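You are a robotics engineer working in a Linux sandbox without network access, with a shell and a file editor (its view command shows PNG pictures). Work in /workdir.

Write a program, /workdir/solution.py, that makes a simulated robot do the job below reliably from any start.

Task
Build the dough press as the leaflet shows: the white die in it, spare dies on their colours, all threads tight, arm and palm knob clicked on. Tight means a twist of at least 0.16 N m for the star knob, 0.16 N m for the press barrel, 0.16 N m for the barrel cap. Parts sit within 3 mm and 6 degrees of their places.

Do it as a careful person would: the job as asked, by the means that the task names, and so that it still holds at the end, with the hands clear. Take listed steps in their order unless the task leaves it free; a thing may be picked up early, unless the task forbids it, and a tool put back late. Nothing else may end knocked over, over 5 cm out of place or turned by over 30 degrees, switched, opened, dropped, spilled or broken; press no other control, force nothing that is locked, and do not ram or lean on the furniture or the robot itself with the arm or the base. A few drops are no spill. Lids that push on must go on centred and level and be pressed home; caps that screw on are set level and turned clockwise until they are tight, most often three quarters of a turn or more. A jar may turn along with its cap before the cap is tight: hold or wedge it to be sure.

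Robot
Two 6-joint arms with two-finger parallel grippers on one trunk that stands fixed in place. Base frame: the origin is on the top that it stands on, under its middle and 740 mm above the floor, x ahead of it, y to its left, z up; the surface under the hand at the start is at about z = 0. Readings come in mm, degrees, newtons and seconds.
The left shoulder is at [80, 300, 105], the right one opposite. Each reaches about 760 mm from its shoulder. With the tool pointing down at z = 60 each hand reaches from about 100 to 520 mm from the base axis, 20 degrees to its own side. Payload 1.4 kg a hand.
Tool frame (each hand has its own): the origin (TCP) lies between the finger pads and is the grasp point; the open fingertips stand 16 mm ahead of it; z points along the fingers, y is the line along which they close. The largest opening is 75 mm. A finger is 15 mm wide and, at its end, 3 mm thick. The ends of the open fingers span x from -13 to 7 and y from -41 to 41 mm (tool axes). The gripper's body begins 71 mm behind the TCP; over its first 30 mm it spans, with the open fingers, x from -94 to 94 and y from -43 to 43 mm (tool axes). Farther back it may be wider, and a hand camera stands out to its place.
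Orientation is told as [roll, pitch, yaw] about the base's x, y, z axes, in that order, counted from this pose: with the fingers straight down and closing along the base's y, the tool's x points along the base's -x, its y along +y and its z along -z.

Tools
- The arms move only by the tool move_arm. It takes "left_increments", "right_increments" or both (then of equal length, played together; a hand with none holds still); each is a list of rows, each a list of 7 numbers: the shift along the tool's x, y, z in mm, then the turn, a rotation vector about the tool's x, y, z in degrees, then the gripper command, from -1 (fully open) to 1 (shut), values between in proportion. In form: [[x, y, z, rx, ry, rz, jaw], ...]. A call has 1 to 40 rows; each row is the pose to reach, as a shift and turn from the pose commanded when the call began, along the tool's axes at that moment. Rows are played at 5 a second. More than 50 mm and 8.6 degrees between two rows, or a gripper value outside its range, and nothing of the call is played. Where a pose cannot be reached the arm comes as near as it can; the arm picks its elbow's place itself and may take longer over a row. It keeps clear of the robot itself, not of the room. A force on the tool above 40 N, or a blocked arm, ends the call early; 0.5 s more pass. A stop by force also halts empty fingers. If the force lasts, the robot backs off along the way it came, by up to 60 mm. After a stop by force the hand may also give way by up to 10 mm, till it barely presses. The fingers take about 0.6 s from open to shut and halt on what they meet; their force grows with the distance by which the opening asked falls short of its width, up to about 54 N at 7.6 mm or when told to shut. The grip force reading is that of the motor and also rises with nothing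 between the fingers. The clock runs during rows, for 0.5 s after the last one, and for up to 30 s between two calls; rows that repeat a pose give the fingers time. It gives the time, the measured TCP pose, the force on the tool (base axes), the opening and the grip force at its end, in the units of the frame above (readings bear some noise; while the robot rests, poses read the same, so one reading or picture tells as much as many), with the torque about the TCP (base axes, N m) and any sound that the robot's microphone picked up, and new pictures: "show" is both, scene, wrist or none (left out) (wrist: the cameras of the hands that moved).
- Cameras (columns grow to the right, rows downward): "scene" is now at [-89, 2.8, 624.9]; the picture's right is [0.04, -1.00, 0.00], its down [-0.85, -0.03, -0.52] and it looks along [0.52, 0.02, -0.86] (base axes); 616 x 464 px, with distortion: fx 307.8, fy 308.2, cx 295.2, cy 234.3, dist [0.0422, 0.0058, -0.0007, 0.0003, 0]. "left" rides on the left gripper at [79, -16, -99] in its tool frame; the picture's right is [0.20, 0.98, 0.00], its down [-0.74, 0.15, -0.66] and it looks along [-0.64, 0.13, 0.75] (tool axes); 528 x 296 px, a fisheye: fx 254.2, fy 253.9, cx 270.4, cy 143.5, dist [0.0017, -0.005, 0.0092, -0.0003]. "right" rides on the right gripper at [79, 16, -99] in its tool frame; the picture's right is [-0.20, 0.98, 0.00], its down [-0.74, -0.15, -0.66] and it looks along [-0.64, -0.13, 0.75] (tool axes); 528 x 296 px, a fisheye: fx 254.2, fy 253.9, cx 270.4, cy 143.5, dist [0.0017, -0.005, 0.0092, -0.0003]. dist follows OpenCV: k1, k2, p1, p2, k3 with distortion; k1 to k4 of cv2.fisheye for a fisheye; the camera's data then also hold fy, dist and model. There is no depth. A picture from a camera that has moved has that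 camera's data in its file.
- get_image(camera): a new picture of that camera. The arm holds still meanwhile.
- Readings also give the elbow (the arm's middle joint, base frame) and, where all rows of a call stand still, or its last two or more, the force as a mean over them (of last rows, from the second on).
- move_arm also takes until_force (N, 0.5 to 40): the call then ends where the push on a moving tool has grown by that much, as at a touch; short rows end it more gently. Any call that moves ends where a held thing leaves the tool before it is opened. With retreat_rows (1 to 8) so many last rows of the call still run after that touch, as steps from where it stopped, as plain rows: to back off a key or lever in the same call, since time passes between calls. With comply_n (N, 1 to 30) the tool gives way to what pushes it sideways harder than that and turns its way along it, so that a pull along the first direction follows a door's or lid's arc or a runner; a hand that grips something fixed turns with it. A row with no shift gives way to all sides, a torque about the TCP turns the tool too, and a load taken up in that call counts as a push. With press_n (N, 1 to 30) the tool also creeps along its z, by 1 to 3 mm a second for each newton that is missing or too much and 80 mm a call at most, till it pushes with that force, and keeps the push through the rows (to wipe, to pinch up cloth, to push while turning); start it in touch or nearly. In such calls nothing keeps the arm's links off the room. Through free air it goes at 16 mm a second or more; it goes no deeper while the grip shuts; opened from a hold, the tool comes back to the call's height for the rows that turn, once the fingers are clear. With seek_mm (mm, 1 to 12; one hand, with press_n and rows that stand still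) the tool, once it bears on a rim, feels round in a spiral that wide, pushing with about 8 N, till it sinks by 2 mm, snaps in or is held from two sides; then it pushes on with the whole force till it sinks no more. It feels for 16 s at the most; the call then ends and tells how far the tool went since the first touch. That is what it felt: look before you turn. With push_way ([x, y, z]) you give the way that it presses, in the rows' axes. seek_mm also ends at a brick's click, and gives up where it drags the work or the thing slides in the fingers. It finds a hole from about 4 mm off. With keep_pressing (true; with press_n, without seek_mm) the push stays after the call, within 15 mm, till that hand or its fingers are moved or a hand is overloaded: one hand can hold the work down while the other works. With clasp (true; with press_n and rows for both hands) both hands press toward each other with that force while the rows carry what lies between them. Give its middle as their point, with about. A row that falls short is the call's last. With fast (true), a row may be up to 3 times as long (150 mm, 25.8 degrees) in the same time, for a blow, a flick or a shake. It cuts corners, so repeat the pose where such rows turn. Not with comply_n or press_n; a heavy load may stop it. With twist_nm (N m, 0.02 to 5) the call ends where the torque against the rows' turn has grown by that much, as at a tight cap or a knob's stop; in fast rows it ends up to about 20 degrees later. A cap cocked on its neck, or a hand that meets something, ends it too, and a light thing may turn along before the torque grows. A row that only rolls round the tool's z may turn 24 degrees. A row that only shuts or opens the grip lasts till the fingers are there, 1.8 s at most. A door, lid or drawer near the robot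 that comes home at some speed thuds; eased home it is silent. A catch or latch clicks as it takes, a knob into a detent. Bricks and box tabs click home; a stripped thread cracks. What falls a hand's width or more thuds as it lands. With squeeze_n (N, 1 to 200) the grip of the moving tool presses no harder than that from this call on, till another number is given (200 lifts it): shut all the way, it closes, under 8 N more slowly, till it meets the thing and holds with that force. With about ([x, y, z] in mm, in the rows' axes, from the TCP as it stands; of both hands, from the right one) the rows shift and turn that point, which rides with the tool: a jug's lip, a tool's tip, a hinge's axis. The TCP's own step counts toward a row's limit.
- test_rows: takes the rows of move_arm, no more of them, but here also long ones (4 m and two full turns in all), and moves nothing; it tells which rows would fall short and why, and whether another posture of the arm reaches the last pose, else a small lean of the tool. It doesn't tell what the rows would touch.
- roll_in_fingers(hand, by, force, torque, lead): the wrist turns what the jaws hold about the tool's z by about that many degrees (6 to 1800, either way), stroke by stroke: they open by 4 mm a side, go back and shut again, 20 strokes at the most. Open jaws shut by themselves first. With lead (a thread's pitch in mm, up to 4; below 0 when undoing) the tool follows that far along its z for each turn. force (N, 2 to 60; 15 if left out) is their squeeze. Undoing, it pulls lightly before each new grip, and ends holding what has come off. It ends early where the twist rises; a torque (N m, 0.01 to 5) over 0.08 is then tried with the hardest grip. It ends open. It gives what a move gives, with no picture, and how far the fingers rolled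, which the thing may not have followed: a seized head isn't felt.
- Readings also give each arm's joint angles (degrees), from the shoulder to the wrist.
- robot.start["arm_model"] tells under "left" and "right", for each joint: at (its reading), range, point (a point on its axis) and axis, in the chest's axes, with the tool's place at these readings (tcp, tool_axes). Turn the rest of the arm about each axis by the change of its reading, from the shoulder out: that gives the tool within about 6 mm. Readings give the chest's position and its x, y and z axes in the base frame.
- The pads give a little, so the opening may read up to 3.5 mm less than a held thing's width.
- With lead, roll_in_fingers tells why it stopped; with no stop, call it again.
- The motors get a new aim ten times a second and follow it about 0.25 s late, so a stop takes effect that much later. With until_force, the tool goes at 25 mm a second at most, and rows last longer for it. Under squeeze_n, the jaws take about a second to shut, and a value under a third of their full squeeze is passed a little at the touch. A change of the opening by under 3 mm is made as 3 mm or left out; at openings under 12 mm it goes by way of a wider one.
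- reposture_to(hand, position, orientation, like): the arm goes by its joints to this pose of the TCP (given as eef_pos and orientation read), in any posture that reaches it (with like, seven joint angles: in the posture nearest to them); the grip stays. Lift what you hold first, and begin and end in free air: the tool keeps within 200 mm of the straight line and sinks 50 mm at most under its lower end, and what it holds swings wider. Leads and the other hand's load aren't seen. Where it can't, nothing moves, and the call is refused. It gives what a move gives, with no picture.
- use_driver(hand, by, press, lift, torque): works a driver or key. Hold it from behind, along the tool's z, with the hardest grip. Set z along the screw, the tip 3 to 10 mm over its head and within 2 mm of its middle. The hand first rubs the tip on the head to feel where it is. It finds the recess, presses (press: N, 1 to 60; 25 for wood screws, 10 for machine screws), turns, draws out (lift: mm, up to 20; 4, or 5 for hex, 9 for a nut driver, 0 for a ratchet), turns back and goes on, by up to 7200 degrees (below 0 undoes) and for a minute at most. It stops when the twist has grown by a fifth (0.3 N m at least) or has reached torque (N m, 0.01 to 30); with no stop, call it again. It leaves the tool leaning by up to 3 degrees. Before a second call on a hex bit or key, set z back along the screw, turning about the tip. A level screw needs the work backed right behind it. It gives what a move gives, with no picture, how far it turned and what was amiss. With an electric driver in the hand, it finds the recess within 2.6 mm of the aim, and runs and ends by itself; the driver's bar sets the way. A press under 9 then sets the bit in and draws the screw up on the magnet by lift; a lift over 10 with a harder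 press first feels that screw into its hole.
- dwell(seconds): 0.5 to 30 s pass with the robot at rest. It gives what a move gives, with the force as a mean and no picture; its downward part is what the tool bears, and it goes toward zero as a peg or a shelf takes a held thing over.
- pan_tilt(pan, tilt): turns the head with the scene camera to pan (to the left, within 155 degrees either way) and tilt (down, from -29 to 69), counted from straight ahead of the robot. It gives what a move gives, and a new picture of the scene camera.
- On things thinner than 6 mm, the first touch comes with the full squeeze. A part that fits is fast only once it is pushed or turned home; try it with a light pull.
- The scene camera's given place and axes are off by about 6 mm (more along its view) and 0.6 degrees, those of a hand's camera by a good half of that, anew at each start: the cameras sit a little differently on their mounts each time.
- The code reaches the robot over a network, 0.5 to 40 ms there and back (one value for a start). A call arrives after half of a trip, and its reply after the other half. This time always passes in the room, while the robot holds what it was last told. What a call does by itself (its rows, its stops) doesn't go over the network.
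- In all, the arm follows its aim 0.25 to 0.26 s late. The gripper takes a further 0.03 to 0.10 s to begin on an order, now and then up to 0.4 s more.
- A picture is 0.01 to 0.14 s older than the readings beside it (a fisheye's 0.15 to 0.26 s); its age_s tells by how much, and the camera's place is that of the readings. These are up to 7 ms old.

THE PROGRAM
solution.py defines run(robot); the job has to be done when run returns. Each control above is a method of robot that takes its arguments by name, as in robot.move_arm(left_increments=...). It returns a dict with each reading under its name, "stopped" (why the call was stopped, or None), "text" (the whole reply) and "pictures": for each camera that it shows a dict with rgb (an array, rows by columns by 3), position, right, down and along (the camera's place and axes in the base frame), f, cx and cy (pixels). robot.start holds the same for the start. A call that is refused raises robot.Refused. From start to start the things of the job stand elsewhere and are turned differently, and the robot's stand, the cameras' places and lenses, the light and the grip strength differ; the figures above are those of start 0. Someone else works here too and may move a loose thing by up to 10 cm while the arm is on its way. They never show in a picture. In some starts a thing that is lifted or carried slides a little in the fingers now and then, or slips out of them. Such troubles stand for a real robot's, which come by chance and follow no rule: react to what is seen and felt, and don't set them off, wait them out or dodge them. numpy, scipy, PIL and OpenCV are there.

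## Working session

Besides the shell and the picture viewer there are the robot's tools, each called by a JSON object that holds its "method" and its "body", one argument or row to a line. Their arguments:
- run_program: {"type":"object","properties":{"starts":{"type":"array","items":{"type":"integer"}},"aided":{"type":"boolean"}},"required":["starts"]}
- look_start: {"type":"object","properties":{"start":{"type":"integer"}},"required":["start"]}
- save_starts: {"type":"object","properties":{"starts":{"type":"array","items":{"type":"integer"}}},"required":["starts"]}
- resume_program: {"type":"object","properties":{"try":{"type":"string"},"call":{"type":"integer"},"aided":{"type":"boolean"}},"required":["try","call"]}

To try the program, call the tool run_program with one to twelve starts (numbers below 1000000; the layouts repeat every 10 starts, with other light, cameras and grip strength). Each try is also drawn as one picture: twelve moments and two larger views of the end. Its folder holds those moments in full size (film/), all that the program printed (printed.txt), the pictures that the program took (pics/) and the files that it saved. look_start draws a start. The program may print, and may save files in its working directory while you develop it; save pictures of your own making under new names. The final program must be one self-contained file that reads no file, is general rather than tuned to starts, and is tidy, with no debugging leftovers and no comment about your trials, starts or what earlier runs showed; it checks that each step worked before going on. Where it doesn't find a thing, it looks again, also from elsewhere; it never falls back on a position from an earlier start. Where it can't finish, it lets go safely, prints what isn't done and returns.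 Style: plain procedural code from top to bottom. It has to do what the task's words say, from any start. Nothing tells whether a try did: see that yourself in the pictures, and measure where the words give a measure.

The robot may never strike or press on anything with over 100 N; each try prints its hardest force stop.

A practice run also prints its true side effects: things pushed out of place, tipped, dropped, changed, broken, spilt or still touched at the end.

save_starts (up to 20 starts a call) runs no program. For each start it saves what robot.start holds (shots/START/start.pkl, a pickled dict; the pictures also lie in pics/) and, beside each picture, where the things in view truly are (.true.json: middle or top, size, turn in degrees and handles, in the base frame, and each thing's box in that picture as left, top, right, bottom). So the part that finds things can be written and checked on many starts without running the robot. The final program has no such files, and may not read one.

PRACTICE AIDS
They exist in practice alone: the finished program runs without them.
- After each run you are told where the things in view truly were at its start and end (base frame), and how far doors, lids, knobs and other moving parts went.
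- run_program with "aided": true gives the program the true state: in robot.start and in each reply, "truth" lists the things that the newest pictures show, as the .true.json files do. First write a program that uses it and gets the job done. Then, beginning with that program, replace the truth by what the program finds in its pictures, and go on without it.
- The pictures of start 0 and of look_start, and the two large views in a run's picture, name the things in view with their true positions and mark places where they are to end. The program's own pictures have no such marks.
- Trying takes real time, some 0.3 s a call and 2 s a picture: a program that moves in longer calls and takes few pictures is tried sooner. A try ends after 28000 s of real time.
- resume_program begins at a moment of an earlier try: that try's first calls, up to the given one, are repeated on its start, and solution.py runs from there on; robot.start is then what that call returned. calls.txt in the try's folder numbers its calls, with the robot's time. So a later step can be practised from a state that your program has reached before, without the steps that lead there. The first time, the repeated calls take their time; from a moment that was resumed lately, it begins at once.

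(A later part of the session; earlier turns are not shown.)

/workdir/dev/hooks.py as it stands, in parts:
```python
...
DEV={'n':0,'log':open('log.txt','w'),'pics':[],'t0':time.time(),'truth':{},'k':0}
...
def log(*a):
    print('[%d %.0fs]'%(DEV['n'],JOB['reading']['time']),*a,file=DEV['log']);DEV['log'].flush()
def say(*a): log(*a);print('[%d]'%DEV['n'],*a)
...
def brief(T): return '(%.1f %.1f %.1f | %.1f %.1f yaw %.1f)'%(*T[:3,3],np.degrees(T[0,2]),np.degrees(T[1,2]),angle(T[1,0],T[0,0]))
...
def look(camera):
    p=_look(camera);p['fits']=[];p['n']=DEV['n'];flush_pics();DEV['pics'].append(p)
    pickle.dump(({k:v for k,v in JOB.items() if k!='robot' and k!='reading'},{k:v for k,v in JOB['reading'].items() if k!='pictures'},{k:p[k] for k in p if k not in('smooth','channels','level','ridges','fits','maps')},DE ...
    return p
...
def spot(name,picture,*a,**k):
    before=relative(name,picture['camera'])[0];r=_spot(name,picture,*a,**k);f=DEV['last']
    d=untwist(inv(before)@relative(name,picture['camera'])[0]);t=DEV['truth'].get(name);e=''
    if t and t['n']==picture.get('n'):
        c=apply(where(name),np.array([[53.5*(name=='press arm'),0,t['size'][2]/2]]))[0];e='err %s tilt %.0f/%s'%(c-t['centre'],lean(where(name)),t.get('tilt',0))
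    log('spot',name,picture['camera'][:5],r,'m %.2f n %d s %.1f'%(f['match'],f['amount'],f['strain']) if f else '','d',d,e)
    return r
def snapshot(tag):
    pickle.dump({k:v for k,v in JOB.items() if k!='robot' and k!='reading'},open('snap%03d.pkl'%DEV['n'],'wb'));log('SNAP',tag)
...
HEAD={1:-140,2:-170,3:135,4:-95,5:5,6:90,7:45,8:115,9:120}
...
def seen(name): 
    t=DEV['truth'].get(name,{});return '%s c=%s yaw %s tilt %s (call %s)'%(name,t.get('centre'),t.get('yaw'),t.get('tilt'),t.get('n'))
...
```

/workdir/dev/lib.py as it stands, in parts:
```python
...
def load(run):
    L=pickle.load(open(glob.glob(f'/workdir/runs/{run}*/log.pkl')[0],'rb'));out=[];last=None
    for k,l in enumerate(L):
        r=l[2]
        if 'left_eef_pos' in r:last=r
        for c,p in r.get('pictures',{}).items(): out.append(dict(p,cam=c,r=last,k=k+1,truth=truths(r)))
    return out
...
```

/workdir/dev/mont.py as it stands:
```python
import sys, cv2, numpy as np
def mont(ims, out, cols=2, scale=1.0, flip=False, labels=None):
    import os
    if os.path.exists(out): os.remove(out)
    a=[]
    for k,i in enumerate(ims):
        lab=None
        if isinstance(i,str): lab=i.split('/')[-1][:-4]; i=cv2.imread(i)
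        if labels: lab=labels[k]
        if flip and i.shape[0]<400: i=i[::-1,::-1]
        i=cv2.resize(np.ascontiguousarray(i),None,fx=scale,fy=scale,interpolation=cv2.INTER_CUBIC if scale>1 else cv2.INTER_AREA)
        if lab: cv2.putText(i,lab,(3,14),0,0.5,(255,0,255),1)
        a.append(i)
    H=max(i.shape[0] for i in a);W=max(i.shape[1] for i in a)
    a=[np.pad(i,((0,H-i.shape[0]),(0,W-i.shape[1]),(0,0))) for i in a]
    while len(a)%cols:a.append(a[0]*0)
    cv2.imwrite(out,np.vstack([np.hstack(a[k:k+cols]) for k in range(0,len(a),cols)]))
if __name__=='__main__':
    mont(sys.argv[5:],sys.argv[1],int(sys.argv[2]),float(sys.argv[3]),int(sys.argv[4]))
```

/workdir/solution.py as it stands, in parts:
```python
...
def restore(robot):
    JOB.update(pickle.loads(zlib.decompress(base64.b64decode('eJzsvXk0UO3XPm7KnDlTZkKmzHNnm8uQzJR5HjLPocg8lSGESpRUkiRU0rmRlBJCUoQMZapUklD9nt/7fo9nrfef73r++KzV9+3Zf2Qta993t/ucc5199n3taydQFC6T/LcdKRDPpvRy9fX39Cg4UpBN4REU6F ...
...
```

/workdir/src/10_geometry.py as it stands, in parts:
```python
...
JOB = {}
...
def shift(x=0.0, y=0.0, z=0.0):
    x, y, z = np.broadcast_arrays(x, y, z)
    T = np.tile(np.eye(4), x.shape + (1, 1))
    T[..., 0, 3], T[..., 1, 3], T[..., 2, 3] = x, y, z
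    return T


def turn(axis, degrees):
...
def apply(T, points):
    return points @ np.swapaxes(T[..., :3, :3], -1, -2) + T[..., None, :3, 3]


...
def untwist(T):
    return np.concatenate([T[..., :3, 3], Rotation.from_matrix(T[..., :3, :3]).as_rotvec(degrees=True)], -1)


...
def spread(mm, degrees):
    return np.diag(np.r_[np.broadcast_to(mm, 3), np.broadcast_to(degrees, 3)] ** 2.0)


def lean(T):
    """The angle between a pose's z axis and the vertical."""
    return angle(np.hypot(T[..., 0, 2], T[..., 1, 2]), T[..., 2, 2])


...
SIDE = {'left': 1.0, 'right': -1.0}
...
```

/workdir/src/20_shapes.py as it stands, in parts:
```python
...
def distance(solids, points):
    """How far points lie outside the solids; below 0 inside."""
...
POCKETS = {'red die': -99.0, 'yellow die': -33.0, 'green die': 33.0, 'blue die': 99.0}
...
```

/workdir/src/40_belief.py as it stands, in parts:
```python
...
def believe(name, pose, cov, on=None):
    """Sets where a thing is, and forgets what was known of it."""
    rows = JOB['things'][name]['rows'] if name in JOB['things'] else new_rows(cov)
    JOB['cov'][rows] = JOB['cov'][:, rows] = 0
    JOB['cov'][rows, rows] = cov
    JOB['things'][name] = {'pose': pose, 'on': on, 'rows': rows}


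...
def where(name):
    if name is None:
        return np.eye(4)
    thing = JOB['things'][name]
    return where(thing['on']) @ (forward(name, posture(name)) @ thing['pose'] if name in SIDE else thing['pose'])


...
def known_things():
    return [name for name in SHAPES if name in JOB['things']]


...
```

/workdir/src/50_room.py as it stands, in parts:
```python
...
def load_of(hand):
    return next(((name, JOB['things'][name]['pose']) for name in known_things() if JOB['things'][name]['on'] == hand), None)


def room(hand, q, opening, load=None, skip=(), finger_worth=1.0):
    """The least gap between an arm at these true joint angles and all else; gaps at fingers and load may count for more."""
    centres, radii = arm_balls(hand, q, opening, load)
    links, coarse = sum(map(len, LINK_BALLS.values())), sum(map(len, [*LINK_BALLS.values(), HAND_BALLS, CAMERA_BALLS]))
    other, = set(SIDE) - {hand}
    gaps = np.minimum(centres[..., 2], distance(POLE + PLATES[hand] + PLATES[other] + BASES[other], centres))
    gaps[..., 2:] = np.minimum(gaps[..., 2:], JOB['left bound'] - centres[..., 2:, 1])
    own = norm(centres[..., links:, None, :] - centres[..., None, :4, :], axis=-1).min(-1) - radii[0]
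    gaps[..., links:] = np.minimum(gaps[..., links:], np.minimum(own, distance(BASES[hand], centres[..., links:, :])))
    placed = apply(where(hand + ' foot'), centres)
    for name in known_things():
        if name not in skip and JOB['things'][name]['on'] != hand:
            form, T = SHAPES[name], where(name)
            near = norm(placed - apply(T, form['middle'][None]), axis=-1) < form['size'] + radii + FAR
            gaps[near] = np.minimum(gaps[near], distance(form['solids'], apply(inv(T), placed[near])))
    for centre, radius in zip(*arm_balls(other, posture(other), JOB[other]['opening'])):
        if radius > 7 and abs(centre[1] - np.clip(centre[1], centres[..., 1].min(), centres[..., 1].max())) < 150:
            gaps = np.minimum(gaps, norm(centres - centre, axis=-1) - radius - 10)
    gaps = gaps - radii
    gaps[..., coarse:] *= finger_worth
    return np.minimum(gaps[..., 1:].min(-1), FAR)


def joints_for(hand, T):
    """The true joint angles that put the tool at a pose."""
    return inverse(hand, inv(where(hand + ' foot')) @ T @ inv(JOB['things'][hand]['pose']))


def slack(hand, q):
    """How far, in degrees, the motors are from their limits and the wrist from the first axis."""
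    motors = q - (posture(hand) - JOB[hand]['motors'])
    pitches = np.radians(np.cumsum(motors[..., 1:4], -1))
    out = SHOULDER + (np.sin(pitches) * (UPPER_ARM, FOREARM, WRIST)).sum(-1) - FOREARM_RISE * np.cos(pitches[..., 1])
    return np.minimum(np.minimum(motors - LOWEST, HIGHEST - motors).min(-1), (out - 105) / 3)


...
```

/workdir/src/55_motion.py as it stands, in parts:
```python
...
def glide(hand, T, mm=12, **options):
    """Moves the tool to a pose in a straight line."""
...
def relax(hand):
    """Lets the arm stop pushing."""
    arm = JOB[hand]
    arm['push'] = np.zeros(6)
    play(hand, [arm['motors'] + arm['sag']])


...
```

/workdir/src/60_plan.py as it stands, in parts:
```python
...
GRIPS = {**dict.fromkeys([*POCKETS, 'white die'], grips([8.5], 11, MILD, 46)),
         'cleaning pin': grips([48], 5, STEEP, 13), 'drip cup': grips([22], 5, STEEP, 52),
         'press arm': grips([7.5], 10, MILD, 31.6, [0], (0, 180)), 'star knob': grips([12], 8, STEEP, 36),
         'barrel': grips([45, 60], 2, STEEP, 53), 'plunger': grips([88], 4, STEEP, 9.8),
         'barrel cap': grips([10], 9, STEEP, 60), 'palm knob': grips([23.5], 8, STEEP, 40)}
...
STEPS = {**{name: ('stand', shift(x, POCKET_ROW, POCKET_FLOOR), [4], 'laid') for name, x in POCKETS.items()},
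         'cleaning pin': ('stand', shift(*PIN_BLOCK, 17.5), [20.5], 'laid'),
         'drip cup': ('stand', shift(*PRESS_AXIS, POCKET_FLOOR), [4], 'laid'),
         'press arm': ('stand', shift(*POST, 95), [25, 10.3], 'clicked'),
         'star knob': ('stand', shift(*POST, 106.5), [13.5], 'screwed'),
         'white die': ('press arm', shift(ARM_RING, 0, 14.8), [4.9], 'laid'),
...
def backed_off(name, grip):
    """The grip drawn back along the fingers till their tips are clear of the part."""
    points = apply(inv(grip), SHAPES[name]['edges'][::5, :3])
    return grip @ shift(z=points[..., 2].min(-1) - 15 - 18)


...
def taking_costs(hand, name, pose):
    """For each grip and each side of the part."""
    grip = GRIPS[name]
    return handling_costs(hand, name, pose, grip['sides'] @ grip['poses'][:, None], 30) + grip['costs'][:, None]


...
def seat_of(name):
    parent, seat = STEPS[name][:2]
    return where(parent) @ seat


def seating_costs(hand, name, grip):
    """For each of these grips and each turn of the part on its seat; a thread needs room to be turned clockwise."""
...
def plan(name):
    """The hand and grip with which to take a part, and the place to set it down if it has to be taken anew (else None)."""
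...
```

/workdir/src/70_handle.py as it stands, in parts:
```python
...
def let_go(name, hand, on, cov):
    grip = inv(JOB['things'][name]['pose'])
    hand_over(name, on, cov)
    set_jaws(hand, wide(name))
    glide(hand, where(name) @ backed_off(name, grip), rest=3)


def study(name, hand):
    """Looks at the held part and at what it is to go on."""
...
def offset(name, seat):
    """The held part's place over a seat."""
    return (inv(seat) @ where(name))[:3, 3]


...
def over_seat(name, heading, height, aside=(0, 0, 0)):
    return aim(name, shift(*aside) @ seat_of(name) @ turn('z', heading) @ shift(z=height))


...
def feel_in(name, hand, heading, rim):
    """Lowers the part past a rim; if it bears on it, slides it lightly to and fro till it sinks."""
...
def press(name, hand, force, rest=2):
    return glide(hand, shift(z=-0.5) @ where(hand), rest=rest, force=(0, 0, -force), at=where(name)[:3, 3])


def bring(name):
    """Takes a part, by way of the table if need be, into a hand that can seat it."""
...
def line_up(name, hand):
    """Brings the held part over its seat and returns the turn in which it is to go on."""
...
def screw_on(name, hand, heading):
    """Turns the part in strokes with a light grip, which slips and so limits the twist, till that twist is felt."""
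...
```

```bash
cd /workdir && cat src/70_handle.py dev/hooks.py dev/x3.py dev/build.py dev/lib.py dev/t8.py
```

```text
# ---------------------------------------------------------------- taking and leaving parts

def other_hand(hand):
    return 'left' if hand == 'right' else 'right'


def hand_over(name, to, cov):
    """From now on the thing goes with another."""
    T, _, known = relative(name, to)
    believe(name, T, known + cov, to)


def aim(name, pose):
    """The tool pose that brings a held part to a pose."""
    return pose @ inv(JOB['things'][name]['pose'])


def take(name, hand, style):
    choice = GRIPS[name]
    park(other_hand(hand))
    JOB[hand]['opening'] = 75.0
    for _ in range(3):
        grip = choice['sides'][taking_costs(hand, name, where(name))[style].argmin()] @ choice['poses'][style]
        travel(hand, joints_for(hand, where(name) @ backed_off(name, grip)), 3)
        if not spot(name, look(hand)):
            raise RuntimeError('the %s is not where it was' % name)
        if norm((where(name) @ backed_off(name, grip) - where(hand))[:3, 3]) < 9:
            break
    JOB[hand]['opening'] = wide(name)
    glide(hand, where(name) @ backed_off(name, grip) @ shift(z=12), rest=0)
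    glide(hand, where(name) @ grip)
    settle(hand, where(name) @ grip, 1.2, 2)
    width = set_jaws(hand, 0)
    if not -5 < width - choice['width'] < 3:
        set_jaws(hand, wide(name))
        glide(hand, where(name) @ backed_off(name, grip))
        raise RuntimeError('missed the %s' % name)
    JOB[hand]['held width'] = width
    off = untwist(relative(name, hand)[0] @ grip) * (1, 0, 1, 0, 1, 0)
    carry = adjoint(grip @ shift(z=choice['depth']))
    believe(name, twist(off) @ inv(grip), carry @ spread((1.5, 0.3, 1.5), (0.6, 2.5, 1.5)) @ carry.T, hand)
    glide(hand, shift(z=30) @ where(hand), rest=0)


def let_go(name, hand, on, cov):
    grip = inv(JOB['things'][name]['pose'])
    hand_over(name, on, cov)
    set_jaws(hand, wide(name))
    glide(hand, where(name) @ backed_off(name, grip), rest=3)


def study(name, hand):
    """Looks at the held part and at what it is to go on."""
    picture = look(hand)
    spot(name, picture)
    if not spot('stand', picture):
        raise RuntimeError('the stand is not where it was')
    for other in ('press arm', 'barrel', 'plunger'):
        if other in JOB['done']:
            spot(other, picture)


def offset(name, seat):
    """The held part's place over a seat."""
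    return (inv(seat) @ where(name))[:3, 3]


def set_down(name, hand, place):
    grip = inv(JOB['things'][name]['pose'])
    places = place @ turn('z', seat_turns(name))
    place = places[handling_costs(hand, name, places, grip, 30).argmin()]
    travel(hand, joints_for(hand, aim(name, shift(z=25) @ place)), 3)
    spot(name, look(hand))
    glide(hand, aim(name, shift(z=5) @ place), rest=0)
    glide(hand, aim(name, shift(z=-2.5) @ place), 3)
    landed = where(name)
    let_go(name, hand, None, spread(1, 1))
    believe(name, shift(*landed[:2, 3], place[2, 3]) @ turn('z', angle(landed[1, 0], landed[0, 0])), spread((3, 3, 0.5), (1, 1, 2)))


def touched(name, height):
    """Takes in that the held part stands at this height over its seat."""
    parent = STEPS[name][0]
    T = relative(name, parent)[0]
    T[2, 3] = STEPS[name][1][2, 3] + height
    learn(name, parent, T, np.diag([0, 0, 1 / 0.4 ** 2, 0, 0, 0]))


def over_seat(name, heading, height, aside=(0, 0, 0)):
    return aim(name, shift(*aside) @ seat_of(name) @ turn('z', heading) @ shift(z=height))


RASTER = [(0, 0)] + [(out, across * (-1) ** k) for k, (out, across) in enumerate(
    [(0, 1.5), (0, 1.5), (0.7, 1.5), (0.7, 2), (-0.7, 2), (-0.7, 2), (-1.4, 2), (-1.4, 2.5), (0, 2.5), (1.4, 2.5), (1.4, 2.5),
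     (2.1, 2.5), (2.1, 3), (0.7, 3), (-0.7, 3), (-2.1, 3), (-2.1, 3), (-2.8, 3), (0, 3), (2.8, 3)])]


def feel_in(name, hand, heading, rim):
    """Lowers the part past a rim; if it bears on it, slides it lightly to and fro till it sinks."""
    glide(hand, over_seat(name, heading, rim + 2), rest=1)
    settle(hand, over_seat(name, heading, rim + 2), 0.6, 2)
    glide(hand, over_seat(name, heading, rim - 4), 2)
    if offset(name, seat_of(name))[2] < rim - 2.6:
        return True
    touched(name, rim - 0.3)
    study(name, hand)
    outward = unit((seat_of(name) - shift(60, 300 * SIDE[hand]))[:3, 3] * (1, 1, 0))
    drag, level = 0.8, offset(name, seat_of(name))[2]
    for out, across in RASTER:
        aside = out * outward + across * np.cross([0, 0, 1], outward)
        way = (seat_of(name)[:3, 3] + aside - where(name)[:3, 3]) * (1, 1, 0)
        goal = over_seat(name, heading, offset(name, seat_of(name))[2] - 1.5, aside)
        glide(hand, goal, 2, rest=1, force=drag * unit(way) - (0, 0, 1), at=where(name)[:3, 3])
        if offset(name, seat_of(name))[2] < level - 2:
            return True
        drag = np.clip(drag + 0.15 * (seat_of(name)[:3, 3] + aside - where(name)[:3, 3]) @ unit(way), 0, 3)
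    return False


def press(name, hand, force, rest=2):
    return glide(hand, shift(z=-0.5) @ where(hand), rest=rest, force=(0, 0, -force), at=where(name)[:3, 3])


def bring(name):
    """Takes a part, by way of the table if need be, into a hand that can seat it."""
    for _ in range(3):
        hand, style, place = plan(name)
        take(name, hand, style)
        if place is None:
            return hand
        set_down(name, hand, place)
    raise RuntimeError('could not get a good grip on the %s' % name)


def line_up(name, hand):
    """Brings the held part over its seat and returns the turn in which it is to go on."""
    rim = STEPS[name][2][0]
    heading = seat_turns(name)[seating_costs(hand, name, inv(JOB['things'][name]['pose'])[None])[0].argmin()]
    travel(hand, joints_for(hand, over_seat(name, heading, rim + HOVER)), 3)
    study(name, hand)
    glide(hand, over_seat(name, heading, rim + 6), rest=3)
    study(name, hand)
    return heading


def swing(name, hand, grip, start, end, height, **options):
    """Turns the tool about the seat's axis, from one heading to another."""
    poses = seat_of(name) @ turn('z', np.linspace(start, end, 30)) @ shift(z=height) @ grip
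    return steer(hand, paced(hand, joints_for(hand, poses), 56), **options)


def stroke_ends(name, hand, grip, heading):
    """The headings between which the hand can turn the part."""
    ends = []
    for way in (1, -1):
        headings = heading + way * np.arange(0, 220, 5.0)
        costs = strain_of(hand, name, (seat_of(name) @ turn('z', headings) @ shift(z=[[0], [8]]) @ grip)[..., None, :, :]).max(0)
        ends.append(headings[max(0, np.cumprod(costs < 15).sum() - 1)])
    return ends


def screw_on(name, hand, heading):
    """Turns the part in strokes with a light grip, which slips and so limits the twist, till that twist is felt."""
    parent, seat = STEPS[name][:2]
    grip, height = inv(JOB['things'][name]['pose']), offset(name, seat_of(name))[2]
    first, last = stroke_ends(name, hand, grip, heading)
    start, squeeze, torque = heading, 500 / GRIPS[name]['width'], 0
    believe(name, seat @ shift(z=height), spread((0.4, 0.4, 2), 0.7), parent)
    for _ in range(30):
        set_jaws(hand, 0, squeeze)
        reply = swing(name, hand, grip, start, last, height, rest=1, force=(0, 0, -1), at=where(name)[:3, 3])
        height = max(0, min(height, (inv(seat_of(name)) @ where(hand) @ inv(grip))[2, 3] + 0.5))
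        torque = reply[hand + '_wrist_torque'][2]
        set_jaws(hand, wide(name))
        if torque > 0.36:
            break
        if torque > 0.22:
            squeeze *= 1.4
        start = first
        swing(name, hand, grip, last, start, height, rest=0)
    swing(name, hand, grip, last, heading, height, rest=0)
    glide(hand, seat_of(name) @ turn('z', heading) @ shift(z=height) @ backed_off(name, grip), rest=3)
    JOB['things'][name]['pose'] = seat @ shift(z=height)
    return torque > 0.36



# ================= DEV ONLY
import pickle, time, traceback, os
np.set_printoptions(precision=1,suppress=True,linewidth=220)
DEV={'n':0,'log':open('log.txt','w'),'pics':[],'t0':time.time(),'truth':{},'k':0}
TRUE={'dough press stand':'stand','dough press leaflet':'leaflet','die board':'left board','press parts board':'right board','steel drip cup':'drip cup','press plunger':'plunger','press barrel':'barrel',**{c+' press die':c+' die' for c in('red','yellow','green','blue','white')}}
def log(*a):
    print('[%d %.0fs]'%(DEV['n'],JOB['reading']['time']),*a,file=DEV['log']);DEV['log'].flush()
def say(*a): log(*a);print('[%d]'%DEV['n'],*a)
def true_pose(n,t):
    R=turn('z',t['yaw']+(90 if n=='leaflet' else 0));c=t['centre']
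    if n in('stand','leaflet','left board','right board'): return shift(c[0],c[1],0)@R
    return shift(*c)@R@shift(-53.5*(n=='press arm'),0,-t['size'][2]/2)
def brief(T): return '(%.1f %.1f %.1f | %.1f %.1f yaw %.1f)'%(*T[:3,3],np.degrees(T[0,2]),np.degrees(T[1,2]),angle(T[1,0],T[0,0]))
_act=act
def act(control,**k):
    DEV['n']+=1
    r=_act(control,**k)
    for t in r.get('truth') or []: DEV['truth'][TRUE.get(t['name'],t['name'])]=dict(t,n=DEV['n'])
    extra=[l for l in r['text'].split('\n') if not l.startswith(('time:','left_','right_','chest','head pan','left joints','right joints')) and l.strip()]
    if control!='get_image':
        h=k.get('hand') or ('left' if 'left_increments' in k else 'right')
        o={a:(np.round(b,2).tolist() if a in('push_way','about') else b) for a,b in k.items() if 'increments' not in a and a not in('hand','position','orientation')}
        log('  ',control[:4],h[0],len(k.get(h+'_increments',[])),o or '',where(h)[:3,3],'e',JOB[h]['motors'].round(0),'F',r[h+'_wrist_force'],r[h+'_wrist_torque'],'op',r[h+'_opening'],' / '.join(extra)[:400])
    return r
_look=look
def look(camera):
    p=_look(camera);p['fits']=[];p['n']=DEV['n'];flush_pics();DEV['pics'].append(p)
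    pickle.dump(({k:v for k,v in JOB.items() if k!='robot' and k!='reading'},{k:v for k,v in JOB['reading'].items() if k!='pictures'},{k:p[k] for k in p if k not in('smooth','channels','level','ridges','fits','maps')},DEV['truth']),open('v%03d.pkl'%DEV['n'],'wb'))
    return p
def flush_pics():
    for p in DEV['pics']:
        im=cv2.resize(np.ascontiguousarray(p['rgb'][...,::-1]),None,fx=2,fy=2,interpolation=cv2.INTER_CUBIC)
        for f in p['fits']:
            for u,g in zip(f['pixels'],f['hits']):
                x,y=np.round((u+.5)*2-.5).astype(int)
                if 0<=x<im.shape[1]-1 and 0<=y<im.shape[0]-1: im[y:y+2,x:x+2]=(0,255,0) if g>.4 else (255,0,255)
        cv2.imwrite('v%03d.jpg'%p['n'],im[::-1,::-1] if p['model']=='fisheye' else im)
    DEV['pics']=[]
_match=match
def match(name,picture,*a,**k):
    f=_match(name,picture,*a,**k);DEV['last']=f
    if f: picture.setdefault('fits',[]).append(f)
    return f
_spot=spot
def spot(name,picture,*a,**k):
    before=relative(name,picture['camera'])[0];r=_spot(name,picture,*a,**k);f=DEV['last']
    d=untwist(inv(before)@relative(name,picture['camera'])[0]);t=DEV['truth'].get(name);e=''
    if t and t['n']==picture.get('n'):
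        c=apply(where(name),np.array([[53.5*(name=='press arm'),0,t['size'][2]/2]]))[0];e='err %s tilt %.0f/%s'%(c-t['centre'],lean(where(name)),t.get('tilt',0))
    log('spot',name,picture['camera'][:5],r,'m %.2f n %d s %.1f'%(f['match'],f['amount'],f['strain']) if f else '','d',d,e)
    return r
def snapshot(tag):
    pickle.dump({k:v for k,v in JOB.items() if k!='robot' and k!='reading'},open('snap%03d.pkl'%DEV['n'],'wb'));log('SNAP',tag)
def cheat(robot):
    JOB.update(robot=robot,reading=robot.start,failed={},done=[]);JOB['left bound']=700.0;start_belief()
    for h in SIDE: spot(h,{**prepare(robot.start['pictures'][h]),'camera':h+' camera'})
    for t in robot.start['truth']: DEV['truth'][TRUE.get(t['name'],t['name'])]=dict(t,n=0)
    believe('leaflet',true_pose('leaflet',DEV['truth']['leaflet']),spread((2,2,.3),(.2,.2,1)))
    for h in SIDE: park(h)
    for pan in (24,-24): act('pan_tilt',pan=pan,tilt=60)
    retruth()
    JOB['left bound']=max(450,max(where(n)[1,3] for n in known_things() if 'board' not in n))+55
HEAD={1:-140,2:-170,3:135,4:-95,5:5,6:90,7:45,8:115,9:120}
def retruth():
    for n,t in DEV['truth'].items():
        if n in SHAPES and n not in JOB['done']:
            P=true_pose(n,t);cov=spread((3,3,1),(1.5,1.5,2))
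            if t.get('tilt',0)>3: cov=spread(3,(12,12,3))
            if n=='cleaning pin':P=shift(*t['centre'][:2],8.5)
            if n in('stand','leaflet','left board','right board'): cov=spread((2,2,.3),(.15,.15,1))
            believe(n,P,cov)
def guarded(f):
    def run(robot):
        try: f(robot)
        except Exception: say(traceback.format_exc()[-900:])
        flush_pics();say('real %.0f s, sim %.0f s, cpu %.0f s'%(time.time()-DEV['t0'],JOB['reading']['time'],time.process_time()))
    return run
def calib(h):
    for az,xy in ((0,(330,200)),(30,(300,330))):
        T=shift(xy[0],xy[1]*SIDE[h]+40*(h=='right'),165)@turn('z',SIDE[h]*(-35+az))@turn('y',-15)@DOWN
        travel(h,joints_for(h,T),3);p=look(h)
        for n in ('stand',h+' board'): spot(n,p)
    park(h)
_glide=glide
def glide(hand,T,*a,**k):
    r=_glide(hand,T,*a,**k);l=load_of(hand)
    if l and norm(offset(l[0],seat_of(l[0]))[:2])<12:
        S=seat_of(l[0]);w=inv(S)@T@l[1]
        log('      want',w[:3,3],'got',offset(l[0],S),'tilt',np.degrees((inv(S)@where(l[0]))[:2,2]),'f',np.array(k.get('force',0)),'lead',JOB[hand]['command']-JOB[hand]['motors'])
    return r
def seen(name): 
    t=DEV['truth'].get(name,{});return '%s c=%s yaw %s tilt %s (call %s)'%(name,t.get('centre'),t.get('yaw'),t.get('tilt'),t.get('n'))
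_swing=swing
def swing(name,h,grip,a,b,*c,**k):
    A=seat_of(name);r=_swing(name,h,grip,a,b,*c,**k)
    w=inv(A@turn('z',b))@where(h)@inv(grip)
    if b<a: log('      swing %.0f short %.1f'%(b-a,angle(w[1,0],w[0,0])),w[:3,3],offset(name,A),'tq',r[h+'_wrist_torque'],'grip',r[h+'_grip_force'],'lead',JOB[h]['command']-JOB[h]['motors'])
    return r
@guarded
def run(robot):
    restore(robot)
    for name in list(STEPS)[7:]:
      try:
        if name=='star knob': h='left';az=seat_turns(name)[seating_costs(h,name,inv(JOB['things'][name]['pose'])[None])[0].argmin()];travel(h,joints_for(h,over_seat(name,az,22)))
        else:
            snapshot(name)
            if name=='barrel':
                t=DEV['truth'].get(name) or {'centre':[398,-435,29]}
                believe(name,shift(*t['centre'])@turn('z',HEAD[1])@turn('y',93)@shift(z=-42.5),spread(4,(8,8,1)))
            h=bring(name);az=line_up(name,h);snapshot(name+' lined up')
        for rim in STEPS[name][2][-1-(name=='barrel cap'):]:
            n0=DEV['n'];ok=feel_in(name,h,az,rim);say(name,h,'in',ok,DEV['n']-n0,offset(name,seat_of(name)))
        o=where(name)[:3,3]-seat_of(name)[:3,3];o[2]=0
        if name in('white die','plunger'): glide(h,over_seat(name,az,-1.5,o),5)
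        else:
            for F in (2,4): press(name,h,F)
        say('down',offset(name,seat_of(name)));study(name,h);log(seen(name))
        if name=='palm knob':
            for F in (5,10,15,20,25,30):
                r=press(name,h,F);say(F,offset(name,seat_of(name)),r[h+'_wrist_force'],'heard' in r['text'])
                if 'heard' in r['text']: break
        if STEPS[name][3]=='screwed': say('tight',screw_on(name,h,az))
        else:
            relax(h);study(name,h);say('seen',offset(name,seat_of(name)))
            let_go(name,h,STEPS[name][0],spread(1,1))
        JOB['done'].append(name)
        p=look(h);spot('stand',p);spot(name,p);say(name,'left at',brief(inv(seat_of(name))@where(name)),seen(name))
      except RuntimeError as e:
        say(name,e);break
    snapshot('end')
"""build.py final | build.py exp.py [snapshot.pkl]"""
import glob,sys,base64,zlib,pickle
s=''.join(open(f).read() for f in sorted(glob.glob('/workdir/src/*.py'))).rstrip()+'\n'
if sys.argv[1]!='final':
    s+=open('/workdir/dev/hooks.py').read()
    if len(sys.argv)>2:
        b=base64.b64encode(zlib.compress(open(sys.argv[2],'rb').read())).decode()
        s+=f"import base64,zlib\ndef restore(robot):\n    JOB.update(pickle.loads(zlib.decompress(base64.b64decode('{b}'))),robot=robot,reading=robot.start);DEV['n']={int(sys.argv[2][-7:-4])}\n"
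    s+=open(sys.argv[1]).read()
open('/workdir/solution.py','w').write(s);compile(s,'solution.py','exec');print(len(s.split('\n')),'lines')
import glob,pickle,sys,time,json,os
for _f in sorted(glob.glob('/workdir/src/*.py')): exec(compile(open(_f).read(),_f,'exec'))
from mont import mont
np.set_printoptions(precision=2,suppress=True,linewidth=200)
TRUE={'dough press stand':'stand','dough press leaflet':'leaflet','die board':'left board','press parts board':'right board','steel drip cup':'drip cup','press plunger':'plunger','press barrel':'barrel',**{c+' press die':c+' die' for c in('red','yellow','green','blue','white')}}
def truths(r): return {TRUE.get(t['name'],t['name']):t for t in r.get('truth',[])}
def true_pose(n,t):
    R=turn('z',t['yaw']+(90 if n=='leaflet' else 0));c=t['centre']
    if n in('stand','leaflet','left board','right board'): return shift(c[0],c[1],0)@R
    return shift(*c)@R@shift(-53.5*(n=='press arm'),0,-t['size'][2]/2)
def load(run):
    L=pickle.load(open(glob.glob(f'/workdir/runs/{run}*/log.pkl')[0],'rb'));out=[];last=None
    for k,l in enumerate(L):
        r=l[2]
        if 'left_eef_pos' in r:last=r
        for c,p in r.get('pictures',{}).items(): out.append(dict(p,cam=c,r=last,k=k+1,truth=truths(r)))
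    return out
def draw(pic,fits,k=2,flip=True):
    im=cv2.resize(np.ascontiguousarray(pic['rgb'][...,::-1]),None,fx=k,fy=k,interpolation=cv2.INTER_CUBIC)
    for f in filter(None,fits):
        for u,g in zip(f['pixels'],f['hits']):
            x,y=np.round((u+.5)*k-.5).astype(int)
            if x>=0 and y>=0: im[max(y-(k>2),0):y+1,max(x-(k>2),0):x+1]=(0,255,0) if g>.4 else (255,0,255)
    return im[::-1,::-1].copy() if pic['model']=='fisheye' and flip else im
def crop(pic,f,out=200,k=4,pad=8):
    im=draw(pic,[f],k,False);u=(f['pixels']+.5)*k;c=(u.max(0)+u.min(0))/2;w=int((u.max(0)-u.min(0)).max()+2*pad*k)
    im=cv2.resize(cv2.getRectSubPix(im,(w,w),tuple(map(float,c))),(out,out),interpolation=cv2.INTER_AREA)
    return im[::-1,::-1].copy() if pic['model']=='fisheye' else im
SURVEY=['006_start20']+[f'007_start2{k}' for k in range(1,6)]+[f'008_start2{k}' for k in range(6,10)]
def layout_truth(i):
    T={}
    for p in load(SURVEY[i]):
        for n,t in p['truth'].items(): T[n]=t
    return T
from lib import *
HEAD={1:-140,2:-170,3:135,4:-95,5:5,6:90,7:45,8:115,9:120}
def fake(i):
    r=pickle.load(open(f'../shots/{i}/start.pkl','rb'));JOB.clear();JOB['reading']=r;JOB['failed']={};start_belief()
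    for h in SIDE: JOB[h]['motors']=JOB[h]['command']=PARKED.copy()
    T=layout_truth(i)
    for n,t in T.items():
        if n in SHAPES:
            P=true_pose(n,t)
            if n=='cleaning pin':P=shift(*t['centre'][:2],8.5)
            if n=='barrel' and t.get('tilt',0)>45:P=shift(*t['centre'])@turn('z',HEAD[i])@turn('y',93)@shift(z=-42.5)
            believe(n,P,spread(1,1))
    JOB['left bound']=max(450,max(where(n)[1,3] for n in known_things() if 'board' not in n))+55
if __name__=='__main__':
  for i in map(int,sys.argv[1]):
    fake(i);out=[];t=time.time()
    for n in STEPS:
        if n not in JOB['things']: believe(n,shift(560,480,0),spread(1,1))
        s=n.replace(' die','').replace('barrel cap','cap').replace('cleaning ','').replace('drip ','').replace('press ','').replace(' knob','')+':'
        for k in range(3):
            try: h,g,pl=plan(n)
            except RuntimeError as e: s+='FAIL';break
            G=GRIPS[n]['poses'][g];s+='%s%d'%(h[0].upper(),round(angle(G[0,2],-G[2,2])*(1 if G[0,0]<0 else -1)))+'/%.0f'%taking_costs(h,n,where(n))[g].min()
            if pl is None: s+='/%.0f'%seating_costs(h,n,G[None]).min();break
            s+='>';believe(n,pl,spread(1,1))
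        believe(n,STEPS[n][1],spread(1,1),STEPS[n][0]);out.append(s)
    print(i,' '.join(out),'%.0fs'%(time.time()-t))
```

View /workdir/start0/pics/000_scene.png

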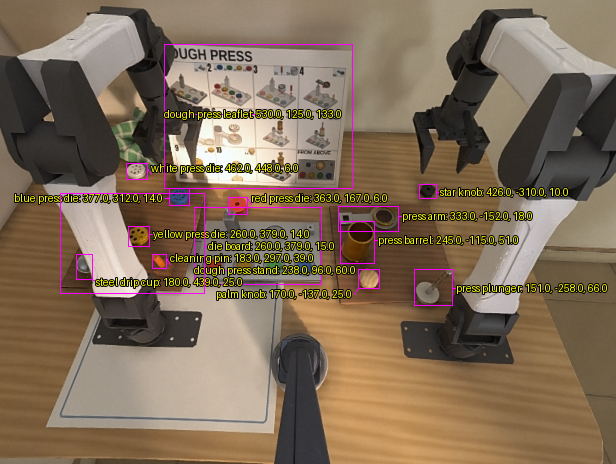

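```bash
cd /workdir && ls runs/013_start11 && tail -30 runs/013_start11/log.txt | cut -c1-260 && tail -5 runs/013_start11/calls.txt | cut -c1-200
```

```text
calls.txt
film
film.png
log.txt
pics
printed.txt
snap173.pkl
solution.py
v123.jpg
v123.pkl
v173.jpg
v173.pkl
[155 287s]    move l 14 {'fast': True} [269.8 137.8 125.7] e [ 35.  -0. 104.  80. 101. 106.] F [-5.0, 2.2, -3.6] [-0.02, -0.07, -0.06] op 56.2 
[156 289s]    move l 1 {'fast': False, 'squeeze_n': 13.88888888888889} [269.8 136.1 125.6] e [ 35.  -0. 104.  81. 101. 109.] F [-3.2, 2.3, -1.1] [0.04, -0.08, -0.04] op 34.8 
[157 293s]    move l 15 {'fast': True} [269.6 135.1 124.9] e [  40.   -1.  105.   81.   81. -105.] F [-4.5, 2.6, -0.1] [-0.19, 0.0, 0.09] op 34.8 
[157 293s]       swing -220 short 1.3 [-1.2  0.7 -2.3] [ 0.  -0.   8.4] tq [-0.19, 0.0, 0.09] grip 12.0 lead [-0.8  0.7 -1.1  1.2  0.4 -2.2]
[158 294s]    move l 1 {'fast': False, 'squeeze_n': 200} [267.7 137.4 124.8] e [  40.   -1.  104.   82.   81. -106.] F [-5.0, 2.9, -3.6] [-0.05, -0.01, 0.06] op 55.5 
[159 297s]    move l 14 {'fast': True} [269.3 137.7 126.1] e [ 35.  -1. 104.  80. 101. 106.] F [-3.4, 2.9, -2.5] [-0.04, -0.05, -0.04] op 55.5 
[160 299s]    move l 1 {'fast': False, 'squeeze_n': 13.88888888888889} [269.6 135.6 126.5] e [ 35.  -0. 104.  81. 101. 109.] F [-3.8, 0.7, 0.1] [0.08, -0.04, -0.02] op 35.1 
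[161 303s]    move l 15 {'fast': True} [270.2 135.3 125.5] e [  40.   -1.  104.   81.   81. -105.] F [-3.7, 2.6, 0.6] [-0.14, 0.01, 0.13] op 35.1 
[161 303s]       swing -220 short 1.4 [-0.8  0.2 -1.7] [ 0.  -0.   8.4] tq [-0.14, 0.01, 0.13] grip 14.1 lead [-0.7  0.7 -0.8  1.   0.3 -2.3]
[162 304s]    move l 1 {'fast': False, 'squeeze_n': 200} [268.4 136.6 125.1] e [  40.   -1.  104.   81.   81. -106.] F [-3.6, 2.1, -4.0] [-0.04, 0.0, 0.06] op 56.2 
[163 307s]    move l 14 {'fast': True} [268.1 137.7 126.1] e [ 35.  -1. 104.  81. 101. 108.] F [-5.1, 2.2, -2.9] [-0.02, -0.03, -0.04] op 56.2 
[164 309s]    move l 1 {'fast': False, 'squeeze_n': 13.88888888888889} [269.2 135.5 126.2] e [ 35.  -1. 104.  81. 101. 109.] F [-2.5, 1.9, -1.0] [-0.08, -0.08, -0.06] op 35.1 
[165 313s]    move l 15 {'fast': True} [271.5 136.6 125.3] e [  40.   -1.  104.   81.   81. -104.] F [-4.0, 0.0, 0.6] [0.02, -0.02, 0.32] op 34.8 
[165 313s]       swing -220 short 2.4 [ 1.3 -0.3 -1.9] [ 0.  -0.   8.4] tq [0.02, -0.02, 0.32] grip 10.7 lead [-0.3  0.6 -0.8  1.1  0.5 -2.7]
[166 314s]    move l 1 {'fast': False, 'squeeze_n': 200} [270.2 137.9 125.4] e [  40.   -1.  104.   81.   81. -106.] F [-3.8, 2.2, -2.1] [-0.09, -0.05, 0.04] op 55.9 
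[167 317s]    move l 14 {'fast': True} [268.6 137.5 124.9] e [ 35.  -1. 104.  80. 101. 106.] F [-4.9, 2.4, -4.1] [-0.02, -0.04, -0.04] op 55.9 
[168 319s]    move l 1 {'fast': False, 'squeeze_n': 19.444444444444443} [270.  136.8 125.2] e [ 35.  -1. 104.  80. 101. 109.] F [-2.8, 1.9, -0.4] [0.02, -0.13, -0.06] op 34.8 
[169 323s]    move l 15 {'fast': True} [269.6 135.3 124.9] e [  40.   -1.  105.   80.   81. -104.] F [-4.4, 2.5, -0.2] [-0.04, -0.05, 0.4] op 34.4 
[169 323s]       swing -220 short 2.5 [-1.2  0.8 -2.3] [ 0.  -0.   8.4] tq [-0.04, -0.05, 0.4] grip 16.1 lead [-0.5  0.7 -0.9  1.2  0.7 -3.2]
[170 324s]    move l 1 {'fast': False, 'squeeze_n': 200} [267.  136.7 124.8] e [  40.   -1.  104.   81.   81. -106.] F [-4.6, 2.2, -3.1] [-0.07, 0.0, 0.08] op 55.5 
[171 326s]    move l 8 {'fast': True} [271.9 140.9 124.6] e [ 37.  -1. 105.  67.  91.  -1.] F [-0.6, -0.7, 1.9] [-0.03, 0.09, -0.07] op 55.5 
[172 328s]    move l 8 {'fast': False} [264.3 141.4 158.6] e [38. -2. 98. 75. 91.  2.] F [0.2, 1.9, -3.7] [-0.06, -0.01, -0.09] op 55.5 
[172 328s] tight True
[173 328s] spot stand left  True m 0.78 n 341 s 0.6 d [-0.4  0.4 -0.   0.1 -0.  -0.1] err [ 0.8 -0.9  0.1] tilt 0/0
[173 328s] spot star knob left  False m 0.41 n 72 s 0.6 d [-0.  0.  0. -0.  0. -0.] err [ 0.4 -0.2 -1. ] tilt 0/0
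[173 328s] star knob left at (0.0 0.0 0.0 | -0.0 -0.0 yaw 0.0) star knob c=[270.0, 136.0, 117.0] yaw 170.0 tilt 0 (call 173)
[173 328s] SNAP white die
[173 328s] white die found no grip for the white die
[173 328s] SNAP end
[173 328s] real 245 s, sim 328 s, cpu 3 s
169 323.0 s move_arm
170 323.9 s move_arm
171 326.0 s move_arm
172 328.1 s move_arm
173 328.2 s get_image
```

```bash
cd /workdir/dev && cat > t9.py <<'E'
from lib import *
J,R,p,T=pickle.load(open('../runs/013_start11/v173.pkl','rb'))
JOB.update(pickle.load(open('../runs/013_start11/snap173.pkl','rb')));JOB['reading']=R
for n in known_things(): print(n,where(n)[:3,3],lean(where(n)),JOB['things'][n]['on'])
print(JOB['left bound'],JOB['done'])
n='white die'
for h in SIDE:
    print(h,'take',taking_costs(h,n,where(n)).min(1))
    print(h,'seat',seating_costs(h,n,GRIPS[n]['poses']).min(1))
E
python3 t9.py
```

```text
stand [233.77  76.1    0.05] 0.0543204521075711 None
leaflet [529.  97.   0.] 0.0 None
left board [260. 379.   0.] 0.0 None
right board [ 260. -206.    0.] 0.0 None
red die [349. 378.   8.] 0.0 None
yellow die [260. 379.   8.] 0.0 None
green die [274. 502.   8.] 0.0 None
blue die [508. 375.   1.] 0.0 None
white die [361. 187.   0.] 0.0 None
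cleaning pin [279.06 -37.45  17.52] 2.8752679308541005 stand
drip cup [270.7   45.25  15.33] 0.9037973168345383 stand
press arm [269.97 136.33  95.74] 0.8315466304918487 stand
star knob [270.4  135.83 106.49] 0.0543204521075711 stand
barrel [ 398.  -435.   -13.5] 0.0 None
plunger [368.  -33.    0.5] 0.0 None
barrel cap [ 159. -403.    0.] 0.0 None
palm knob [ 92. -57.   0.] 0.0 None
643.0 ['cleaning pin', 'drip cup', 'press arm', 'star knob']
left take [1002.56 1001.44 1000.64 1000.16 1000.   1000.16 1000.64 1001.44 1002.56]
left seat [   1.89    1.65    1.55    2.55 1000.      0.24    0.      0.      0.  ]
right take [1002.56 1001.44 1000.64 1000.16 1000.   1000.16 1000.64 1001.44 1002.56]
right seat [1000. 1000. 1000. 1000. 1000. 1000. 1000. 1000. 1000.]
```

```bash
cd /workdir/dev && cat >> t9.py <<'E'
h='left';g=GRIPS[n]
for side in range(0,24,2):
    G=g['sides'][side]@g['poses'][4];P=where(n)
    ps=np.stack([P@G,P@backed_off(n,G),shift(z=30)@P@G]);q=joints_for(h,ps)
    print(side*15,q[0].round(),slack(h,q).round(),room(h,q,66,skip=(n,),finger_worth=5).round(),room(h,q,66,skip=known_things(),finger_worth=5).round())
E
python3 t9.py | tail -12
```

```text
0 [21. 26. 99. 56. 90. -8.] [26. 21. 20.] [-14.  24.  27.] [-14.  60.  60.]
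30 [ 18.  25. 100.  56.  90.  19.] [26. 21. 20.] [-13.  -2.   4.] [-13.  60.  60.]
60 [ 15.  23. 103.  55.  90.  46.] [27. 22. 21.] [-15.  -3.   4.] [-15.  60.  60.]
90 [ 13.  19. 109.  53.  90.  74.] [29. 23. 22.] [-15.  20.  23.] [-15.  60.  60.]
120 [ 13.  14. 115.  52.  90. 104.] [4. 4. 4.] [-16.  32.  32.] [-16.  60.  60.]
150 [ 15.  10. 120.  51.  90. 136.] [-28. -28. -28.] [-15.   0.   4.] [-15.  60.  60.]
180 [ 19.   8. 122.  51.  90. 170.] [-62. -62. -62.] [-19. -17. -11.] [-14.  60.  60.]
210 [  23.    9.  122.   51.   90. -156.] [-39. -39. -39.] [-13.  -4.  -4.] [-13.  60.  60.]
240 [  27.   12.  118.   51.   89. -122.] [-6. -6. -6.] [-14.  -9.  -9.] [-14.  60.  60.]
270 [ 28.  16. 112.  52.  89. -91.] [25. 24. 23.] [-15.  -6.  -6.] [-15.  60.  60.]
300 [ 27.  21. 107.  54.  90. -62.] [28. 23. 22.] [-15. -15. -11.] [-15.  60.  60.]
330 [ 25.  24. 102.  55.  90. -34.] [27. 22. 20.] [-15.   6.   6.] [-15.  60.  60.]
```

```bash
cd /workdir && python3 - <<'E'
import re
p='src/50_room.py';s=open(p).read()
s=s.replace("""    gaps = np.minimum(centres[..., 2], distance(""","""    placed = apply(where(hand + ' foot'), centres)
    gaps = np.minimum(placed[..., 2], distance(""")
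s=s.replace("""    placed = apply(where(hand + ' foot'), centres)
    for name in known""","""    for name in known""")
open(p,'w').write(s)
E
cd dev; cat >> t9.py <<'E'
print(untwist(where('left foot')),JOB['left']['bends'],untwist(JOB['things']['left']['pose']),untwist(JOB['things']['left camera']['pose']))
print(plan(n))
E
python3 t9.py | tail -4
```

```text
300 [ 27.  21. 107.  54.  90. -62.] [28. 23. 22.] [-15. -15. -11.] [21. 60. 60.]
330 [ 25.  24. 102.  55.  90. -34.] [27. 22. 20.] [6. 6. 6.] [21. 60. 60.]
[-0.69 -0.28  0.67 -0.05 -1.   -0.  ] [-0.47  0.74  0.13 -1.05 -1.83 -4.25  0.    1.01  0.46  3.56  4.25  0.   -0.23 -0.04 -0.02 -0.05 -0.13 -0.11] [-0.13  0.03 -0.07  0.09  0.09 -0.05] [ 74.17 -10.69 -95.38 -34.41 -27.54  74.37]
('left', np.int64(5), None)
```

```bash
cd /workdir && cat > dev/x4.py <<'E'
@guarded
def run(robot):
    restore(robot)
    for name in STEPS:
      if name in JOB['done'] or name in POCKETS: continue
      try:
        snapshot(name)
        if name=='barrel':
            t=DEV['truth'].get(name) or {'centre':[398,-435,29]}
            believe(name,shift(*t['centre'])@turn('z',HEAD[1])@turn('y',93)@shift(z=-42.5),spread(4,(8,8,1)))
        h=bring(name);az=line_up(name,h);snapshot(name+' lined up')
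        for rim in STEPS[name][2][-1-(name=='barrel cap'):]:
            n0=DEV['n'];ok=feel_in(name,h,az,rim);say(name,h,'in',ok,DEV['n']-n0,offset(name,seat_of(name)))
        o=where(name)[:3,3]-seat_of(name)[:3,3];o[2]=0
        if name in('white die','plunger'): glide(h,over_seat(name,az,-1.5,o),5)
        else:
            for F in (2,4): press(name,h,F)
        say('down',offset(name,seat_of(name)));study(name,h);log(seen(name))
        if name=='palm knob':
            for F in (5,10,15,20,25,30):
                r=press(name,h,F);say(F,offset(name,seat_of(name)),r[h+'_wrist_force'],'heard' in r['text'])
                if 'heard' in r['text']: break
        if STEPS[name][3]=='screwed': say('tight',screw_on(name,h,az))
        else:
            relax(h);study(name,h);say('seen',offset(name,seat_of(name)))
            let_go(name,h,STEPS[name][0],spread(1,1))
        JOB['done'].append(name)
        p=look(h);spot('stand',p);spot(name,p);say(name,'left at',brief(inv(seat_of(name))@where(name)),seen(name))
      except RuntimeError as e:
        say(name,e);break
    snapshot('end')
E
python3 dev/build.py dev/x4.py runs/013_start11/snap173.pkl
```

```text
1310 lines
```

{"method": "resume_program", "body": {
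  "try": "013_start11",
  "call": 173,
  "aided": true
}}

```text
start 11: the program ran to its end; ended at 637 s after 172 calls; force stops 0; side effects: press plunger is still touched; picture: runs/014_start11/film.png
truly, at the start (base frame, mm): dough press stand middle [233.0, 76.0, 60.0], turned -90.0 degrees; green press die middle [274.0, 502.0, 14.0], turned 163.0 degrees; white press die middle [361.0, 187.0, 6.0], turned -29.0 degrees; red press die middle [349.0, 378.0, 14.0], turned 107.0 degrees; blue press die middle [508.0, 375.0, 7.0], turned -45.0 degrees; yellow press die middle [260.0, 379.0, 14.0], turned -180.0 degrees; steel drip cup middle [417.0, 588.0, 17.0], turned 47.0 degrees; cleaning pin middle [183.0, 297.0, 39.0], turned -180.0 degrees; press plunger middle [368.0, -33.0, 58.0], turned -30.0 degrees; press arm middle [283.0, -128.0, 18.0], turned -13.0 degrees; star knob middle [1.0, -123.0, 10.0], turned 173.0 degrees; press barrel middle [398.0, -435.0, 29.0], turned -47.0 degrees; palm knob middle [92.0, -57.0, 17.0], turned -101.0 degrees; die board middle [260.0, 379.0, 15.0], turned -90.0 degrees; press parts board middle [260.0, -206.0, 4.0], turned -90.0 degrees; dough press leaflet middle [529.0, 97.0, 133.0], turned -89.0 degrees
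truly, at the end (base frame, mm): dough press stand middle [232.0, 74.0, 60.0], turned -93.0 degrees; green press die middle [274.0, 502.0, 14.0], turned 163.0 degrees; white press die middle [267.0, 43.0, 116.0], turned -63.0 degrees; red press die middle [349.0, 378.0, 14.0], turned 107.0 degrees; blue press die middle [508.0, 375.0, 7.0], turned -45.0 degrees; yellow press die middle [260.0, 379.0, 14.0], turned 180.0 degrees; steel drip cup middle [267.0, 42.0, 29.0], turned -43.0 degrees; cleaning pin middle [272.0, -40.0, 48.0], turned 86.0 degrees; press plunger middle [266.0, 49.0, 257.0], turned -40.0 degrees; press arm middle [268.0, 79.0, 105.0], turned -93.0 degrees; star knob middle [271.0, 132.0, 117.0], turned 167.0 degrees; press barrel middle [267.0, 42.0, 150.0], turned -114.0 degrees; barrel cap middle [159.0, -403.0, 8.0], turned -2.0 degrees; palm knob middle [92.0, -57.0, 17.0], turned -101.0 degrees; dough press leaflet middle [529.0, 97.0, 133.0], turned -89.0 degrees; press parts board middle [260.0, -206.0, 4.0], turned -90.0 degrees
[187] white die left in True 4 [-0.6 -0.8  1.5]
[188] down [-0.7 -0.6  1.5]
[191] seen [-1.1  0.4  1.1]
[194] white die left at (-0.3 0.1 0.9 | 0.5 1.4 yaw 30.3) white die c=[270.0, 46.0, 116.0] yaw -60.0 tilt 0 (call 194)
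[235] barrel right in True 13 [-0.9  0.   5.8]
[237] down [-1.   0.9  6. ]
[335] tight True
[336] barrel left at (-0.1 -0.6 -2.5 | -0.8 -0.1 yaw -0.0) barrel c=[267.0, 42.0, 150.0] yaw -114.0 tilt 0 (call 336)
[345] plunger the stand is not where it was
[345] real 767 s, sim 637 s, cpu 10 s
```

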